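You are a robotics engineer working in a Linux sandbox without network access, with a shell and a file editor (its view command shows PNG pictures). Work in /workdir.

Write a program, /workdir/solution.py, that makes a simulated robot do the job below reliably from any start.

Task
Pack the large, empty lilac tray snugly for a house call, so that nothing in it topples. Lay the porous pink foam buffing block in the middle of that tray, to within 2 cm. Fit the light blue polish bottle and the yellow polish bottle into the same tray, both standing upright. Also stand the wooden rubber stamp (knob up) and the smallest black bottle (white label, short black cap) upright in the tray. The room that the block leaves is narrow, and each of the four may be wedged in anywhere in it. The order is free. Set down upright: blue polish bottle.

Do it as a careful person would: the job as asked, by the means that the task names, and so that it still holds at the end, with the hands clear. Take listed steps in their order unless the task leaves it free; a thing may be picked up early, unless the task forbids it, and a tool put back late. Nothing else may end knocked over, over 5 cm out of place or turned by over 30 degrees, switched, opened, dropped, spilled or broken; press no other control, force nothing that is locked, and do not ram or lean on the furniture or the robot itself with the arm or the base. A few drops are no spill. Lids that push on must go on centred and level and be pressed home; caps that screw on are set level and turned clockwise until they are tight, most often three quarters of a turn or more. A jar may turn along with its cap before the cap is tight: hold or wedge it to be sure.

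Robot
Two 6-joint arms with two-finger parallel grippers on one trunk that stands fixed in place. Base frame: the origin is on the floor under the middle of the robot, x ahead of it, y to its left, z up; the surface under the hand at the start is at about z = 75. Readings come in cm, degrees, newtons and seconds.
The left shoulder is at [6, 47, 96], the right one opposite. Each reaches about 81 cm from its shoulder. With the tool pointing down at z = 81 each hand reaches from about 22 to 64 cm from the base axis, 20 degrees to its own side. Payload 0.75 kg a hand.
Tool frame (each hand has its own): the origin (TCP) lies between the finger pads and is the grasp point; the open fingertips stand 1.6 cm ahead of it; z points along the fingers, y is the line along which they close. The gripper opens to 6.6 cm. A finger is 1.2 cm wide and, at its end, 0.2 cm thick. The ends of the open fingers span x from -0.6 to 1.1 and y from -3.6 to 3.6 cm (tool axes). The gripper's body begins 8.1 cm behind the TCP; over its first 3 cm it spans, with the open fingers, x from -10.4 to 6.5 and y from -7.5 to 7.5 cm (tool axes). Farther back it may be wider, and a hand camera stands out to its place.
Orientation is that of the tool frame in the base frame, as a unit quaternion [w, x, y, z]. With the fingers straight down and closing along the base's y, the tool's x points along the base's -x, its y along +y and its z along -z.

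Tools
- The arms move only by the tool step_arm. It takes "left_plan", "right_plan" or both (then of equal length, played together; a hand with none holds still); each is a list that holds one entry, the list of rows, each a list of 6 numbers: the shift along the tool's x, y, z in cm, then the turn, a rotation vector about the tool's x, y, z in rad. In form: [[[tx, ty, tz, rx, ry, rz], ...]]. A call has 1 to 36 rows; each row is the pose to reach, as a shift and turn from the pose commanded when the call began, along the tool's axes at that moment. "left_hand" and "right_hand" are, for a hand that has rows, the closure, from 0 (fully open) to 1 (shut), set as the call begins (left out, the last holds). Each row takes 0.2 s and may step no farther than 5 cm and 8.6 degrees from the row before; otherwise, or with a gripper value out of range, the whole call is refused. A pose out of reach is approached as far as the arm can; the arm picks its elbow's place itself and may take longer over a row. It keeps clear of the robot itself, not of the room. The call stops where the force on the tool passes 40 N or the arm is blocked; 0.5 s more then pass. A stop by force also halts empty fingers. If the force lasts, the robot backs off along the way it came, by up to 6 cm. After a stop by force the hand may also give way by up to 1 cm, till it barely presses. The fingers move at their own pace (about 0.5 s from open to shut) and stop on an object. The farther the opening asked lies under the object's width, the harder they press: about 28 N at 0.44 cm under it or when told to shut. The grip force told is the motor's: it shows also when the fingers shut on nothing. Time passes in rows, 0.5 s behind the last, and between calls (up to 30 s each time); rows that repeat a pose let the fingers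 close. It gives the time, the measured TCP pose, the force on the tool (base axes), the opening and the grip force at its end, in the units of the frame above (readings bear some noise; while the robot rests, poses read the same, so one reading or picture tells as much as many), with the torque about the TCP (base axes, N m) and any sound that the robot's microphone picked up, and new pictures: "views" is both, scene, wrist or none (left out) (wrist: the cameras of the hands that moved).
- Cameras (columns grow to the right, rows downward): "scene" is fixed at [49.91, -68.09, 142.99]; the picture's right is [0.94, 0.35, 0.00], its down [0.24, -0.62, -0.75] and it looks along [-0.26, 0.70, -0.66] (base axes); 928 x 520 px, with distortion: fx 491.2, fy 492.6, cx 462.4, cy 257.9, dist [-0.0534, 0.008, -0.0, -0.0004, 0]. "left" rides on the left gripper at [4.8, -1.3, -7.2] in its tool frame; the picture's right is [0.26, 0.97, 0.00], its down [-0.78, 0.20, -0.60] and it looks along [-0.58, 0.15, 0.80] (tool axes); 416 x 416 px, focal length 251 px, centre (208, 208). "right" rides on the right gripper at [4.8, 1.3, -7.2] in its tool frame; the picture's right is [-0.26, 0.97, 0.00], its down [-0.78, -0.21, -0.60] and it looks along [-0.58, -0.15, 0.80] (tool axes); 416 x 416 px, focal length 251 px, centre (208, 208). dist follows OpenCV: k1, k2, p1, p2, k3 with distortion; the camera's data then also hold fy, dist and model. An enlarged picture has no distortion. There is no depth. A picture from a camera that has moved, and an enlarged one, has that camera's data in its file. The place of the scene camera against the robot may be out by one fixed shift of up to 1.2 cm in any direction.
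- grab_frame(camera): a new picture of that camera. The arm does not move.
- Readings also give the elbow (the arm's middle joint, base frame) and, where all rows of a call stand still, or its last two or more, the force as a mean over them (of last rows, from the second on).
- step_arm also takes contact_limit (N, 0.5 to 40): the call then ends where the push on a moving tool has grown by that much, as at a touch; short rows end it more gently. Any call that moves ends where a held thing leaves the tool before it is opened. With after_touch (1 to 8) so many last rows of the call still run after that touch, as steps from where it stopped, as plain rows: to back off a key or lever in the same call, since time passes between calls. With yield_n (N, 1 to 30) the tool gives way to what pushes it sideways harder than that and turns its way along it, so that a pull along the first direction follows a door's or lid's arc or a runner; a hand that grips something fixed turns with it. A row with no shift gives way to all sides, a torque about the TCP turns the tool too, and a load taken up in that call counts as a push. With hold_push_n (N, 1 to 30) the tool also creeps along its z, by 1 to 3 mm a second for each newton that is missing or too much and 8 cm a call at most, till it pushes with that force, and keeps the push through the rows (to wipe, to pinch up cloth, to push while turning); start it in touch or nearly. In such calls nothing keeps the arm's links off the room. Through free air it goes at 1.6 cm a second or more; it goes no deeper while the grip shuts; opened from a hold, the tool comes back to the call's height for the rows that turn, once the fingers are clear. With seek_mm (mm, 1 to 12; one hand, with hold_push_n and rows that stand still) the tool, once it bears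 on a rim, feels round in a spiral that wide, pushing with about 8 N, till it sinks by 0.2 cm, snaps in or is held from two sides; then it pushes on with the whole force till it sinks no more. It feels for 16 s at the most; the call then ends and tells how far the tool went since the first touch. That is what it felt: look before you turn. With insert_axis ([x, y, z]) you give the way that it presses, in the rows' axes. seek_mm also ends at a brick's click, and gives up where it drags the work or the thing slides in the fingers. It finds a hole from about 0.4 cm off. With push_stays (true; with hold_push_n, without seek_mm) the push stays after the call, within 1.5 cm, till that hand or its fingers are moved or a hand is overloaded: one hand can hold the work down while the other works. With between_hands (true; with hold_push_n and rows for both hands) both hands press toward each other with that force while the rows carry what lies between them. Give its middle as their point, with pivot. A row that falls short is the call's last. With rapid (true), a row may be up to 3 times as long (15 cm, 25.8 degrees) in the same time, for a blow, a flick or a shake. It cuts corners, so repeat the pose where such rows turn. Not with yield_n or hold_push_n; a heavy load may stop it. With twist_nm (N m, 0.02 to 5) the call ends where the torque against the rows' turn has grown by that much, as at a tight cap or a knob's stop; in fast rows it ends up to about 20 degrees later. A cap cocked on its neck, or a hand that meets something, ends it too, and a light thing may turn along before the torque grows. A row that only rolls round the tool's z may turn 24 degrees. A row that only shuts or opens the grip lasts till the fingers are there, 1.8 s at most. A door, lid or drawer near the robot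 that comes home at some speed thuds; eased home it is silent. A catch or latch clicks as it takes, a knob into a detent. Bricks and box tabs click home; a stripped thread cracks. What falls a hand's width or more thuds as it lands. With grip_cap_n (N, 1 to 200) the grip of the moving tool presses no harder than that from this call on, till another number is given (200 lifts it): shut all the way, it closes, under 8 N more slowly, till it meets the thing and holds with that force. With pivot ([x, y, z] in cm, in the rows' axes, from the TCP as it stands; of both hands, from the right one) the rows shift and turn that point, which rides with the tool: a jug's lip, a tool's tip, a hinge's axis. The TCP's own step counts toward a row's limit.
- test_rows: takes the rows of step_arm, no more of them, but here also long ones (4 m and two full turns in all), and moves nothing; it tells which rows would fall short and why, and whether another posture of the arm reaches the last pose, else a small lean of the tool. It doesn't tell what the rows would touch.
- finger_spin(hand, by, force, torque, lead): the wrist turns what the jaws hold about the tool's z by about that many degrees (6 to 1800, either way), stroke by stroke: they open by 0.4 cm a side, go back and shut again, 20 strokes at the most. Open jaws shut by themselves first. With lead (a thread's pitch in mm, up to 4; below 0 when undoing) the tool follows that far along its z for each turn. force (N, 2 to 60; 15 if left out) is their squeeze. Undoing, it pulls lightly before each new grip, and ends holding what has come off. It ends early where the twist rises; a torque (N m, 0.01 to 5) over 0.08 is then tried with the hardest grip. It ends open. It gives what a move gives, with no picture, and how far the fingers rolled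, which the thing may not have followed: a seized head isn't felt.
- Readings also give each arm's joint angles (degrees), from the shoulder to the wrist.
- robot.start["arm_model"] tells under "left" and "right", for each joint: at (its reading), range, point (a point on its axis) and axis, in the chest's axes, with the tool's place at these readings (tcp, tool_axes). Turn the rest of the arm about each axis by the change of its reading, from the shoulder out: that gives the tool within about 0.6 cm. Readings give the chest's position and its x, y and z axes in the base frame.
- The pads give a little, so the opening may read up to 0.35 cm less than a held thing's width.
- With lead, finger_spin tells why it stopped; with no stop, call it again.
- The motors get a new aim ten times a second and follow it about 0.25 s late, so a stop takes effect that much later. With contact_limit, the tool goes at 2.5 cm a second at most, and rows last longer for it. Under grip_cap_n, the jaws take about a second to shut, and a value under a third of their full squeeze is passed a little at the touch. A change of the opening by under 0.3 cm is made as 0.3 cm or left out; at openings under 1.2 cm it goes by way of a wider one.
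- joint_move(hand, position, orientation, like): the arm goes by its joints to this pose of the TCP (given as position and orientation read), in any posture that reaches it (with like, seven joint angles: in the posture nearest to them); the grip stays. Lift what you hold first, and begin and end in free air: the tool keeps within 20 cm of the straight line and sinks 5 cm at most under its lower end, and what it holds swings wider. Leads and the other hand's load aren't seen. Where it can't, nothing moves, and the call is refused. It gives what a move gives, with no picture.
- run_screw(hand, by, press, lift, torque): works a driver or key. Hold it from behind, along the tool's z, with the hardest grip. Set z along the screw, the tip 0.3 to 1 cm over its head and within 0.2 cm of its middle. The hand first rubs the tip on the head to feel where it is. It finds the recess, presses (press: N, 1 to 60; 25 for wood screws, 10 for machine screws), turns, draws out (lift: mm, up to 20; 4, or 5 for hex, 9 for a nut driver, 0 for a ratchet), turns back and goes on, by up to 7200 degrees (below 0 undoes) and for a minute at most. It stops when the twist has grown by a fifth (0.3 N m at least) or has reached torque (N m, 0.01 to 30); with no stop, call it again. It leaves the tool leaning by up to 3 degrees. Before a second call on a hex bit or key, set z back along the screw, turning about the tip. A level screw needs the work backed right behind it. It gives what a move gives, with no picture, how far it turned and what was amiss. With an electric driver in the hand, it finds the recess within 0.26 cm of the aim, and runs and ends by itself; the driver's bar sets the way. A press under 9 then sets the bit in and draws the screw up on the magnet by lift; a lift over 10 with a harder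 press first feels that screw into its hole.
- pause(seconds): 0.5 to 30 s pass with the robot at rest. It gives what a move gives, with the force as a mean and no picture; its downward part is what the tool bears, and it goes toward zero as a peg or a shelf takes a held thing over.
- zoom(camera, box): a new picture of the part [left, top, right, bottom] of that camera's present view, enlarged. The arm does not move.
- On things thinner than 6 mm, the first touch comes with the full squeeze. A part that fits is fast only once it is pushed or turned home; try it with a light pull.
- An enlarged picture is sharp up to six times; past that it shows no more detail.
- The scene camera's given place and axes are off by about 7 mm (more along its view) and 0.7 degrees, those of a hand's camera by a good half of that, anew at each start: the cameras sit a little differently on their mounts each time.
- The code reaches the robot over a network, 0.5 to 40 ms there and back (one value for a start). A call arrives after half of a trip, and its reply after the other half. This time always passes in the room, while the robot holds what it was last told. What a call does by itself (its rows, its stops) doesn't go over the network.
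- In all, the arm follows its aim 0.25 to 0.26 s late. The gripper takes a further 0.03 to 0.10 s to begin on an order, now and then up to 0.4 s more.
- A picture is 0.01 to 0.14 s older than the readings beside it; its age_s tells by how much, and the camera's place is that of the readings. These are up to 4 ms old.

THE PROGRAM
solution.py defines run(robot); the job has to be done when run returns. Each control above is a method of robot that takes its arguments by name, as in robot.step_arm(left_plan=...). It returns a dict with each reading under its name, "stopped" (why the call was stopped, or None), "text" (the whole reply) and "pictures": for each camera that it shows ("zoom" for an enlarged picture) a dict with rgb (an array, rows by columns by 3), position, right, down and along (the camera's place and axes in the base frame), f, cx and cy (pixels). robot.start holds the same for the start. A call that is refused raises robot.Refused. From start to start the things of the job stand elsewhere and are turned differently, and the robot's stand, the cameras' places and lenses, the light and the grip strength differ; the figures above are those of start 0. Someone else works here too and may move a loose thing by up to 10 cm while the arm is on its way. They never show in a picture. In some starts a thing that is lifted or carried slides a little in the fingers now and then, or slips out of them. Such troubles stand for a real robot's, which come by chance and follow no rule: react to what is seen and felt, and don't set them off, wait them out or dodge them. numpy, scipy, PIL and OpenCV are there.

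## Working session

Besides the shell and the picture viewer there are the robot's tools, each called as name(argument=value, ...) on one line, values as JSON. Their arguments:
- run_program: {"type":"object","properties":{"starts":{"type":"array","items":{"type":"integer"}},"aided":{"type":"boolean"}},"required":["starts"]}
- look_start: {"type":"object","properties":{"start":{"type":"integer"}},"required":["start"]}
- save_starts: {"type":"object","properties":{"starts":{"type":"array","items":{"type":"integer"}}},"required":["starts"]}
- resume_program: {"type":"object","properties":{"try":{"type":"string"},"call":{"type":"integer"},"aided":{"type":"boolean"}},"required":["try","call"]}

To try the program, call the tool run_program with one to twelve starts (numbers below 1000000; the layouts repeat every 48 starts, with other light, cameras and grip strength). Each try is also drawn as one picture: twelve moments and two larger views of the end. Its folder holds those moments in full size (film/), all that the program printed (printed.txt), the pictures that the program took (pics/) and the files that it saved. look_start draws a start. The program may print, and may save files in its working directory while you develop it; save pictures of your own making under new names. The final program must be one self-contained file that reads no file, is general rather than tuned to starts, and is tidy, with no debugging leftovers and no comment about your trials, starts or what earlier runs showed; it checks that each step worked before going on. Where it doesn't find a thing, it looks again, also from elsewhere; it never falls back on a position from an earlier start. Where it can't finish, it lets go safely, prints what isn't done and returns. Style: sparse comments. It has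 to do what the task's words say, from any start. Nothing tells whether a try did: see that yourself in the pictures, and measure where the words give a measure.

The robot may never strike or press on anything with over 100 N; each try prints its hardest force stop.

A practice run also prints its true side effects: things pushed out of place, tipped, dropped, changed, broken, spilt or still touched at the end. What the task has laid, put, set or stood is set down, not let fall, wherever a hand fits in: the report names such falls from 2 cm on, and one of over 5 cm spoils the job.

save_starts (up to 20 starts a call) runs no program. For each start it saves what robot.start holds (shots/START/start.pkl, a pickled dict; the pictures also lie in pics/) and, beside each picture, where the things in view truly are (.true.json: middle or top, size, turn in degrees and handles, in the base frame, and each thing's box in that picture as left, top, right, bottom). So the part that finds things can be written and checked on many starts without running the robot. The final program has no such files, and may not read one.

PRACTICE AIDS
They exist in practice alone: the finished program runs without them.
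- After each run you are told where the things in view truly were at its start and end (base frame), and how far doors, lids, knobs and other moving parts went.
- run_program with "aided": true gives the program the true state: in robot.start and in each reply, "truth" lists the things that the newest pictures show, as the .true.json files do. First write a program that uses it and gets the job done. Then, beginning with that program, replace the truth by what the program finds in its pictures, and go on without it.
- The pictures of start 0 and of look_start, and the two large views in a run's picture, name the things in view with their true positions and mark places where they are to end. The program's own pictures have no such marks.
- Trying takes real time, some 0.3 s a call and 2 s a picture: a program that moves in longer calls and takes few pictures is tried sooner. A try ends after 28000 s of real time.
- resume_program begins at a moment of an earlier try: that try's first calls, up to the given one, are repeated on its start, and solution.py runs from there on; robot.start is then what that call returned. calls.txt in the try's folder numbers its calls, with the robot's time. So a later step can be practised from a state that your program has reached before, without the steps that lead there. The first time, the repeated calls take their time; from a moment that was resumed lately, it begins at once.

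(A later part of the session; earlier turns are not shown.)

```bash
cd /workdir; sed -n 331,740p src/c_job.py
```

```text
            arm, view = self.look_at_tray(swing)
            unseen -= self.sight_packed(arm, view, .3 if swing == 0 else .6)
            if not unseen:
                break
        for thing, place in list(self.packed.items()):
            if thing in unseen or gaps({thing: place}, {}).min() < -.4 or thing is self.block and norm(place[:2]) > 1.8:
                del self.packed[thing]

    # ---- planning

    def obstacles(self, others):
        brink = box([BRINK], np.arange(*WORK_Y), [DECK.points[:, 2].max()])
        return (np.concatenate([brink] + [surface(other, T) for other, T in others.items()]),
                sum((other.shape.solids(T, .3) for other, T in others.items() if other.height > 3), DECK.planes))

    def opening(self, thing):
        return thing.width + (1.2 if self.over_tray(thing.pose) else 2.2)

    def best_turn(self, arm, thing, T, grasp, opening, obstacles):
        """The cheapest of the equal ways to hold the thing at T: its cost and the turn."""
        points, solids = obstacles
        jaws, found = fingers(opening), []
        hand = Shape(jaws.parts + PALM)
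        length = [4, 0, 0] if thing is self.block else UP * .3 * thing.height
        middle = apply(T, UP * thing.height / 2 + np.outer(np.linspace(-1, 1, 5), length))
        rims = apply(self.tray.pose, RIMS)
        for same in turns(thing, T):
            tool = T @ same @ grasp
            cost = max(arm.strain(tool), arm.strain(raised(tool, CARRY)))
            if cost > 60:
                continue
            room = clearance(hand, tool, points, self.furniture)
            cost += 3 * max(0, 1 - room) ** 2 + 50 * max(0, .35 - room)
            cost += 3 * (1 - arm.sees(tool, middle, solids).mean())
            if self.over_tray(T):
                seen = arm.sees(tool, rims, solids + jaws.solids(tool)).reshape(2, -1).sum(1)
                cost += 2 * np.exp(-seen / 2.5).sum()
            found.append((cost, same))
        for cost, same in sorted(found, key=lambda f: f[0]):
            if all(arm.solve(raised(T @ same @ grasp, height)) is not None for height in (0, CARRY)):
                return cost, same
        return np.inf, None

    def transfer(self, thing, here, there, others, ways=None):
        """The cheapest way to take a thing from one pose to another: cost, arm, grasp and the turns at both ends."""
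        obstacles, best = self.obstacles(others), (np.inf, None, None, None, None)
        upright = copy(thing)
        upright.pose = there if here is None else here
        for arm, grasp, cost in ways or [(arm, *grasp) for grasp in grasps(upright) for arm in self.arms]:
            ends = []
            for T, opening in ((there, thing.width + .9), (here, self.opening(upright))):
                skip = T is None or cost > best[0]
                extra, same = (0, None) if skip else self.best_turn(arm, thing, T, grasp, opening, obstacles)
                cost, ends = cost + extra, [same, *ends]
            if cost < best[0]:
                best = (cost, arm, grasp, *ends)
        return best

    def survey(self):
        """The table is taken to be clear between the job's things, and cluttered well beyond them."""
        places = np.r_[[T[:3, 3] for T in self.others(None).values()],
                       apply(self.tray.pose, box((-3, 3), (-2, 2), (0,)))]
        self.ground = ConvexHull(places[:, :2]).equations
        self.furniture = Shape(DECK.parts + [box((places[:, 0].max() + 8, 99), (-99, 99), (0, TABLE + 4.5))])

    def choose_layout(self):
        """Of the layout's mirror images, take the one that is easiest to fill."""
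        options = []
        for sx, sy in SIGNS:
            slots = dict(zip(self.items, LAYOUT * [sx, sy, sx * sy]))
            others, cost = {self.tray: self.tray.pose}, 0
            for thing, place in slots.items():
                cost += min(100, self.transfer(thing, None, self.in_tray(place), others)[0])
                others[thing] = self.in_tray(place)
            options.append((cost, slots))
        self.slots = min(options, key=lambda option: option[0])[1]

    def rearrange(self):
        """Share out the room that is left; gives the narrowest gap."""
        free = arrange({thing: place for thing, place in self.slots.items() if thing not in self.packed}, self.packed)
        self.slots.update(free)
        return gaps(free, self.packed).min()

    def make_room(self):
        """If the rest no longer fits, the thing that is most in the way has to be set again."""
        if self.rearrange() < .1 and self.packed:
            waiting = {thing: place for thing, place in self.slots.items() if thing not in self.packed}

            def room_without(thing):
                fixed = {other: place for other, place in self.packed.items() if other is not thing}
                free = arrange({**waiting, thing: self.slots[thing]}, fixed)
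                return gaps(free, fixed).min() - .1 * (thing is self.block)

            culprit = max(self.packed, key=room_without)
            if room_without(culprit) > .15 and culprit.attempts < ATTEMPTS - 2:
                del self.packed[culprit]
                self.rearrange()

    def first_to_move(self, thing):
        """The thing itself, or a loose neighbour that leaves the hand no room to take it."""
        def cost(without):
            others = {other: T for other, T in self.others(thing).items() if other is not without}
            return min(99, self.transfer(thing, thing.pose, None, others)[0])

        near = [other for other in self.waiting() if other is not thing and other.pose is not None
                and thing.pose is not None and norm((other.pose - thing.pose)[:3, 3]) < 10]
        return min([thing, *near], key=lambda other: cost(other) + 5 * (other is not thing)) if near else thing

    def free_spots(self, thing):
        """Bare places between where things stood, and so surely on the table.

        They are in reach of both arms or, for a thing that only has to make way, off to the side.
        """
        bare = self.overview.likeness((0, 0, 0), (.08, .1, .45))
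        points = self.obstacles(self.others(thing))[0]
        patch = grid((-3, 3), (-3, 3), 1, 0) * (1 + thing.half[0] / 6)
        earlier = [other.pose[:3, 3] for other in self.items[:self.items.index(thing)]
                   if other in self.waiting() and other.pose is not None]
        spots = []
        for p in grid(WORK_X, WORK_Y, 1.5, TABLE):
            outside = (self.ground @ np.r_[p[:2], 1]).max()
            room = norm(points[:, :2] - p[:2], axis=1).min() - max(1.5, .8 * thing.half[0])
            if outside < .5 and room > 1.5:
                if earlier:
                    awkward = max(0, 16 - abs(p[1]), 11 - norm(earlier - p, axis=1).min())
                else:
                    awkward = max(0, *(norm(p[:2] - arm.shoulder[:2]) - 54 for arm in self.arms))
                spots.append((max(0, 4.5 - room) ** 2 / 2 + awkward ** 2 / 16 + max(0, outside + 2) ** 2 / 3
                              + 2 * (1 - lookup(bare, self.overview.pixels(p + patch)).mean()), p))
        chosen = []
        for cost, p in sorted(spots, key=lambda spot: spot[0]):
            if len(chosen) < 4 and all(norm(p - other) > 2.5 for _, other in chosen):
                chosen.append((cost, p))
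        yaws = (0, .8, 1.6, 2.4) if thing is self.block else (0,)
        return [(cost, flat(*p, yaw)) for cost, p in chosen for yaw in yaws]

    def plan(self, thing, here, ways=None, direct=True):
        """Straight into the tray if that can be done well, else to a spot where it is gripped anew.

        A toppled thing is first stood up there, or laid so that it can be stood up. One that is badly held
        goes back to where it stood.
        """
        others, slot = self.others(thing), self.in_tray(self.slots[thing])
        best, spot = self.transfer(thing, here, slot, others, ways), None
        early = thing is not self.block and self.block in self.waiting()
        least = best[0] + 100 * (early or thing.toppled or not direct)
        spots = self.free_spots(thing) if least > 3 else []
        steps = [(1 + thing.attempts + .5 * unease, T, slot) for unease, T in spots]
        if not direct and thing.stood is not None:
            steps.insert(0, (0, thing.stood, None))
        if thing.toppled and thing is not self.block:
            lying = attitudes(thing, True)[::3]
            steps += [(14 + thing.attempts + unease, T @ attitude, T) for unease, T in spots[:3] for attitude in lying]
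        for cost, T, then in steps:
            if cost < least:
                first = self.transfer(thing, here, T, others, ways)
                cost += first[0] + (min(50, self.transfer(thing, T, then, others)[0]) if cost + first[0] < least else 0)
                if cost < least:
                    best, spot, least = first, T, cost
        if best[0] > 60:
            raise Trouble(f"there is no way to move the {thing.name}")
        return (*best[1:], spot)

    # ---- handling

    def other(self, arm):
        return self.arms[arm is self.arms[0]]

    def rise(self, arm):
        height = TABLE + CARRY - arm.load.pose[2, 3] if arm.load else hover(arm.pose)[2, 3] - arm.pose[2, 3]
        if height > 1 and (arm.load or arm.pose[2, 3] < HOVER + 2):
            for T in (raised(arm.pose, height * share) for share in (1, .7, .4)):
                if arm.solve(T) is not None:
                    arm.move(T, 1.2)
                    break

    def park(self, arm):
        if not arm.load and norm(arm.pose[:3, 3] - arm.rest[:3, 3]) > 4:
            arm.move(arm.rest, 3)

    def approach(self, thing):
        """Bring a hand over the thing and see it from there; gives the arm and the grasp.

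        If things are not where the plan had them, it is made anew. As each posture has an error of its own,
        more is let pass each time.
        """
        for leeway in (1, 1.5, 2, 2.5, 3):
            if thing.pose is None:
                self.find(thing)
            arm, grasp, same, _, _ = self.plan(thing, thing.pose)
            thing.pose = thing.pose @ same
            before = self.others(None)
            self.park(self.other(arm))
            arm.move(backed(arm, thing.pose @ grasp), 3)
            view = arm.view()
            if not self.seek(arm, view, thing):
                thing.missed_at.append(thing.pose[:3, 3])
                self.find(thing)
                continue
            thing.missed_at.clear()
            for other, T in self.others(thing).items():
                if other not in self.packed and norm((T - thing.pose)[:3, 3]) < 11 and self.shows(arm, view, other):
                    self.seek(arm, view, other)
            changes = [(T - other.pose) / leeway for other, T in before.items()]
            if all(norm(change[:3, 3]) < 1.6 and norm(change[:3, :3]) < .35 for change in changes):
                return arm, grasp
        raise Trouble(f"the {thing.name} is not to be seen from above")

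    def pick(self, thing):
        arm, grasp = self.approach(thing)
        thing.may_lie = True
        arm.jaws(self.opening(thing))
        arm.move(hover(thing.pose @ grasp))
        above = surface(thing, thing.pose)[:, 2].max() + 2.6 - (thing.pose @ grasp)[2, 3]
        for height, tolerance in ((above, .5), (0, .25)):
            for _ in range(3):
                arm.move(raised(thing.pose @ grasp, height), 1.2, touching=thing.toppled and not height)
                if not self.sight(arm, arm.view(), thing, .4):
                    raise Trouble(f"the {thing.name} is no longer under the hand")
                miss = norm((arm.pose - raised(thing.pose @ grasp, height))[:3, 3] * [1, 1, .6])
                if miss < tolerance + .1:
                    break
            if miss > .9:
                raise Trouble(f"the hand does not get to the {thing.name}")
        thing.stood = None if thing.toppled or self.over_tray(thing.pose) else thing.pose
        arm.load, arm.held = thing, inv(arm.pose) @ thing.pose
        arm.held[1, 3] *= .3
        arm.jaws(0, thing.force)
        self.sight_load(arm, arm.view())
        self.rise(arm)
        return arm

    def lower(self, arm, goal, stages, press, watch):
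        """Bring the load down in stages, looking and correcting at each, till it rests on the goal."""
        thing = arm.load
        for height, tolerance in stages:
            before = arm.held
            for _ in range(5):
                arm.move(raised(goal(), height) @ inv(arm.held), 1.2)
                watch(height)
                miss, swing = (thing.pose - raised(goal(), height))[:3, 3], lean_of(inv(before) @ arm.held)
                if height < 2 and miss[2] > .6 or height < 4 and swing > .17:
                    raise Trouble(f"the {thing.name} has met something on its way down")
                if norm(miss * [1, 1, .3]) < tolerance and lean_of(inv(goal()) @ thing.pose) < .05:
                    break
        for depth in press * np.arange(1, 5):
            arm.move(raised(goal(), -depth) @ inv(arm.held), .5, touching=True)
            watch(0)
            if (thing.pose - goal())[2, 3] + depth > press / 2:
                break
        if lean_of(inv(goal()) @ thing.pose) > .25:
            raise Trouble(f"the {thing.name} has tilted in the fingers")

    def release(self, arm):
        arm.load, thing = None, arm.load
        arm.jaws(max(arm.width, thing.width) + .9)
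        grasp = arm.pose
        self.rise(arm)
        arm.move(backed(arm, grasp))
        arm.jaws(OPEN)

    def set_aside(self, arm, goal):
        thing = arm.load
        thing.stood = None

        def watch(height):
            view = arm.view()
            self.sight_load(arm, view)
            if height > 2 and self.shows(arm, view, self.tray, 100):
                self.sight(arm, view, self.tray, .8)

        arm.move(raised(goal, CARRY) @ inv(arm.held))
        self.lower(arm, lambda: goal, ((4, .8), (1.5, .6)), .45, watch)
        self.release(arm)
        thing.pose = goal
        if not self.sight(arm, arm.view(), thing, .6):
            raise Trouble(f"the {thing.name} does not stand where it was set down")

    def set_in_tray(self, arm, same):
        thing, first = arm.load, self.tray.pose

        def goal():
            return self.in_tray(self.slots[thing]) @ same

        def watch(height):
            view = arm.view()
            if not self.sight_load(arm, view):
                raise Trouble(f"the {thing.name} is not to be made out in the fingers")
            if height == CARRY:
                seen = self.seek(arm, view, self.tray)
            else:
                seen = not self.shows(arm, view, self.tray) or self.sight(arm, view, self.tray, .25)
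            if not seen or norm((self.tray.pose - first)[:3, 3]) > 3:
                raise Trouble("the tray is not where it was")
            if height > 2:
                self.sight_packed(arm, view)
                self.rearrange()

        arm.move(self.vantage(arm, raised(goal(), CARRY) @ inv(arm.held)))
        watch(CARRY)
        self.lower(arm, goal, DESCENT, .2, watch)
        if thing.pose[2, 3] > TABLE + FLOOR + .95:
            raise Trouble(f"the {thing.name} does not get down to the tray's floor")
        place = self.place_of(thing.pose)
        self.release(arm)
        self.packed[thing] = place
        view = arm.view()
        if not (self.sight(arm, view, self.tray, .4) and thing in self.sight_packed(arm, view, .25)):
            self.inspect()

    def deliver(self, arm, direct=True):
        thing = arm.load
        seen = self.sight_load(arm, arm.view())
        firm = seen and abs(arm.held[2, 2]) > .75 and inv(arm.held)[2, 3] < thing.grip + 1.2
        self.rise(arm)
        _, _, _, same, spot = self.plan(thing, None, [(arm, inv(arm.held), 0)], direct and firm)
        if spot is None:
            self.set_in_tray(arm, same)
        else:
            self.set_aside(arm, spot @ same)

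    def recover(self):
        """Get the hands clear and empty, and see what the tray holds now."""
        for arm in self.arms:
            if arm.load and arm.width < .5 * arm.load.width:
                arm.load.pose = flat(*arm.load.pose[:2, 3], TABLE, yaw_of(arm.load.pose))
                arm.load = None
            self.rise(arm)
            if arm.load:
                self.deliver(arm, direct=False)
            arm.jaws(OPEN)
        if self.packed:
            self.inspect()

    def prepare(self):
        """Find everything. What the scene camera leaves in doubt gets a closer look."""
        for arm in self.arms:
            arm.calibrate()
        self.tray.pose = hint = self.search(self.overview, self.tray)[0]
        self.look_at_tray()
        if hint is not None and norm((self.tray.pose - hint)[:3, 3]) < 4:
            self.overview.pose = frame((self.tray.pose - hint)[:3, 3]) @ self.overview.pose
        doubtful = {}
        for thing in self.items:
            hint, score = self.search(self.overview, thing)
            if score > SURE:
                thing.pose = hint
            else:
                doubtful[thing] = hint
        for thing, hint in doubtful.items():
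            thing.pose = hint
            with suppress(Trouble):
                self.find(thing)
        self.survey()
        self.choose_layout()

    def waiting(self):
        return [thing for thing in self.items if thing not in self.packed and thing.attempts < ATTEMPTS]

    def advance(self):
        """Do the next step; gives False once nothing is left to do."""
        if not self.slots:
            self.prepare()
        elif self.waiting():
            self.make_room()
            thing = self.first_to_move(self.waiting()[0])
            thing.attempts += 1
            self.deliver(self.pick(thing))
        else:
            self.inspect()
            return bool(self.waiting())
        return True

    def finish(self):
        """Let go of what is still held, down on whatever is under it, and take the hands away."""
        for arm in self.arms:
            with suppress(Trouble):
                if arm.load:
                    arm.move(raised(arm.pose, TABLE - surface(arm.load, arm.load.pose)[:, 2].min()), .5, touching=True)
            with suppress(Trouble):
                if arm.load:
                    self.release(arm)
                self.rise(arm)
                self.park(arm)

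    def run(self):
        troubles, upset = 0, False
        while troubles < 16 and self.tray.attempts < ATTEMPTS:
            try:
                if upset:
                    self.recover()
                upset = False
                if not self.advance():
                    break
            except (Trouble, np.linalg.LinAlgError) as trouble:
                print("Trying again:", trouble)
                troubles, upset = troubles + 1, bool(self.slots)
        self.finish()
        missing = [thing.name for thing in self.items if thing not in self.packed]
        print(f"Not packed: {', '.join(missing)}." if missing else "All five things are in the tray.")


def run(robot):
    Job(robot).run()
```

```bash
cd /workdir; cat dev/replay.py; cat dev/crop.py; cat dev/sum.py
```

```text
"""replay set_in_tray views with the present estimator: replay.py batches [worst] ; env PATCH = python text"""
import pickle,sys,glob,re,os,cv2,numpy as np
from multiprocessing import Pool
src=''.join(open(f'src/{n}.py').read() for n in('a_vision','b_arm','c_job'))
for a,b in eval(os.environ.get('SUB','[]')):
    assert a in src,a;src=src.replace(a,b)
exec(src);cv2.setNumThreads(1)
np.set_printoptions(precision=2,suppress=True,linewidth=220)
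H={'buf':1.25,'blu':2.4,'yel':2.4,'sta':3.3,'bla':2.45}
GROW=float(os.environ.get("GROW",.02));SHOW=eval(os.environ.get('SHOW','()'));IM=[]
def one(d):
    n=int(d.split('start')[1])%48
    class R:start=pickle.load(open(f'shots/{n if n<32 else 0}/start.pkl','rb'))
    L=pickle.load(open(d+'/log.pkl','rb'));F={};V={};S={}
    for l in L:
        if l['kind']=='fit':F.setdefault(l['call'],[]).append(l)
        if l['kind']=='view':V[l['call']]=l
        if l['kind']=='step':S[l['call']]=l['r']
    packed={};out=[];job=Job(R);TH={t.name:t for t in job.items}
    for line in open(d+'/trace.txt'):
        if ' DONE ' in line:packed={}
        m=re.search(r'packed (\w+ ?\w*) \[(.*?)\]',line)
        if m and 'slot' in line:packed[m[1].strip()]=np.array(m[2].split(),float)
        m=re.match(r'\[ *(\d+).*PLAN (.*) (left|right) at.*None spot None',line)
        if not m:continue
        c,thing,arm=int(m[1]),TH[m[2]],job.arms[m[3]=='right'];first=True
        for c in [k for k in sorted(V) if k>c]:
            fl=[f for f in F.get(c,[]) if f['by']=='sight_load'];ft=[f for f in F.get(c,[]) if f['by']=='sight' and f['name']=='tray']
            if not fl or first and not ft:break
            l=V[c];q0=arm.q;arm.read(S[max(k for k in S if k<c)])
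            if first:
                for t in job.items:t.pose=None
                job.packed={TH[k]:v.copy() for k,v in packed.items() if TH[k] is not thing}
                arm.mount,arm.held,arm.load,arm.doubt=fl[0]['pose'],fl[0]['guess'],thing,ft[0]['sigma'][3]
                arm.correct(l['pose']@inv(arm.mount));job.set_pose(job.tray,ft[0]['guess'])
            else:arm.doubt=min(DOUBT,arm.doubt+.04*abs(arm.q-q0).max()**2)
            thing.pose=arm.pose@arm.held
            view=View(dict(rgb=cv2.imdecode(l['png'],1)[...,::-1].copy(),f=l['f'],cx=l['centre'][0]+.5,cy=l['centre'][1]+.5),arm.pose@arm.mount)
            tt,tl=l['truth'].get('tray'),l['truth'].get(thing.name);h=H[thing.name[:3]];z=tl['centre'][2]-h-TABLE
            job.sight_load(arm,view);ok=True
            if first:ok=job.seek(arm,view,job.tray)
            elif job.shows(arm,view,job.tray):ok=job.sight(arm,view,job.tray,.25)
            if z>2.3:job.sight_packed(arm,view)
            first=False;rel=inv(job.tray.pose)@thing.pose
            Tt=flat(*tt['centre'][:2],TABLE,np.radians(tt['yaw']))
            if abs(wrap(yaw_of(Tt)-yaw_of(job.tray.pose)))>2:Tt=Tt@flat(0,0,0,np.pi)
            e=apply(rel,UP*h)-apply(inv(Tt),tl['centre'])
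            if SHOW and SHOW[0]<=c<=SHOW[1]:
                im=view.rgb.copy()
                for t in(job.tray,thing,*job.packed):
                    for u in view.pixels(apply(t.pose,outline(view,t.closeup,t.pose,job.in_the_way(t,arm))[0])):cv2.circle(im,(int(u[0]*8),int(u[1]*8)),4,(0,255,0),-1,cv2.LINE_AA,3)
                IM.append(im);print(c,'z',round(z,1),'e',e,'lean',np.degrees(lean_of(rel)).round(1),tl['tilt'],'skew',np.degrees(turn_of(arm.skew)),'held',arm.held[:3,2],round(arm.doubt,3))
            if tt['tilt']>0 or z<1.3:break
            pe=[norm(job.packed[t][:2]-apply(inv(Tt),l['truth'][t.name]['centre'])[:2]) for t in job.packed]
            if z<3.9 or not ok:out.append((d[5:],c,thing.name[:3],ok,norm(e[:2]),abs(e[2]),abs(np.degrees(lean_of(rel))-tl['tilt']),max(pe,default=0),(inv(job.tray.pose)@view.pose)[:3,3]-apply(rel,UP*h),e))
        arm.load=None
    return out
if __name__=='__main__':
    ds=sorted(sum([glob.glob('runs/'+a+'*') for a in sys.argv[1].split(',')],[]))
    if SHOW:
        one(ds[0]);sys.path.insert(0,'dev');from mont import mont;mont(IM[:6],cols=3,size=416,labels=['']*6);sys.exit()
    R=sum(Pool(2).map(one,ds,1),[]);X=np.array([r[4:8] for r in R])
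    print(len(R),'unseen',sum(not r[3] for r in R),'xy z lean packed: rms',np.sqrt((X**2).mean(0)),'p90',np.percentile(X,90,axis=0),'max',X.max(0))
    for n in H:
        v=np.array([r[8]@r[9]/norm(r[8]) for r in R if r[2]==n]);print(n,'too near: median %.2f sd %.2f'%(np.median(v),v.std()),end='; ')
    print();seen=set()
    for r in sorted(R,key=lambda r:-max(r[4],r[5]*.7,r[6]/10,9*(not r[3]))):
        if (r[0],r[2]) not in seen and len(seen)<int(sys.argv[2]):seen.add((r[0],r[2]));print('  ',*r[:4],np.array(r[4:8]))
"""crop.py name run:call ... : enlarged crops, raw and with the best fit"""
import pickle,sys,cv2,numpy as np
sys.path.insert(0,'dev');from mont import mont
name=sys.argv[1];raw=[];ov=[];lab=[]
for a in sys.argv[2:]:
    d,c=a.split(':');c=int(c);L=pickle.load(open(f'runs/{d}/log.pkl','rb'))
    l=next(l for l in L if l['kind']=='view' and l['call']==c);fs=[f for f in L if f['kind']=='fit' and f['call']==c and f['name'].startswith(name)]
    im=cv2.imdecode(l['png'],1)[...,::-1];f=max(fs,key=lambda f:f['match']);lo,hi=f['uv'].min(0),f['uv'].max(0);m=(lo+hi)/2;h=max(hi-lo)/2+12;k=315/(2*h)
    M=np.array([[k,0,157-k*m[0]],[0,k,157-k*m[1]]]);r=cv2.warpAffine(im,M,(315,315),flags=cv2.INTER_CUBIC);r=(255*(r/255)**.7).astype(np.uint8);o=r.copy()
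    for g,col in((fs[0],(255,0,0)),(f,(0,255,0))):
        for u in g['uv']@M[:,:2].T+M[:,2]:cv2.circle(o,(int(u[0]*8),int(u[1]*8)),7,col,-1,cv2.LINE_AA,3)
    raw.append(r);ov.append(o);lab.append(f"{d[9:]}:{c} {f['match']:.2f} t{l['truth'][f['name']]['tilt']}")
ims=[];L2=[]
for i in range(0,len(raw),4):
    pad=[raw[0]*0]*(4-len(raw[i:i+4]));ims+=raw[i:i+4]+pad+ov[i:i+4]+pad;L2+=(lab[i:i+4]+['']*4)[:4]+['']*4
mont(ims,cols=4,size=315,labels=L2)
import pickle,sys,glob,re,numpy as np
np.set_printoptions(precision=2,suppress=True,linewidth=220)
M={}
for d in sorted(glob.glob('runs/'+sys.argv[1]+'*')):
    L=pickle.load(open(d+'/log.pkl','rb'));t=open(d+'/trace.txt').read()
    best={}
    for l in L:
        if l['kind']=='fit' and l['by']!='detect':k=(l['by'],l['name'],l['call']);best[k]=max(best.get(k,0),l['match'])
    for k,m in best.items():M.setdefault(k[:2],[]).append(m)
    low=[f"{k[1][:3]}{'' if k[0]=='sight' else k[0][6]}@{k[2]}:{m:.2f}" for k,m in best.items() if m<.6]
    room=min(map(float,re.findall(r'room (-?[\d.]+)',t)),default=9)
    F=max(np.linalg.norm(l['r'][s+'_contact_force']) for l in L if l['kind']=='step' for s in('left','right'))
    T=[l['truth'] for l in L if l['kind']=='view' and 'tray' in l['truth']]
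    mv=np.linalg.norm(np.subtract(T[-1]['tray']['centre'][:2],T[0]['tray']['centre'][:2])) if T else -1
    print(d[5:],f'room {room} F {F:.0f} traymove {mv:.1f}',' '.join(low[:10]))
if len(sys.argv)>2:
    for k,v in sorted(M.items()):print(k,len(v),np.percentile(v,[0,5,25,50]))
```

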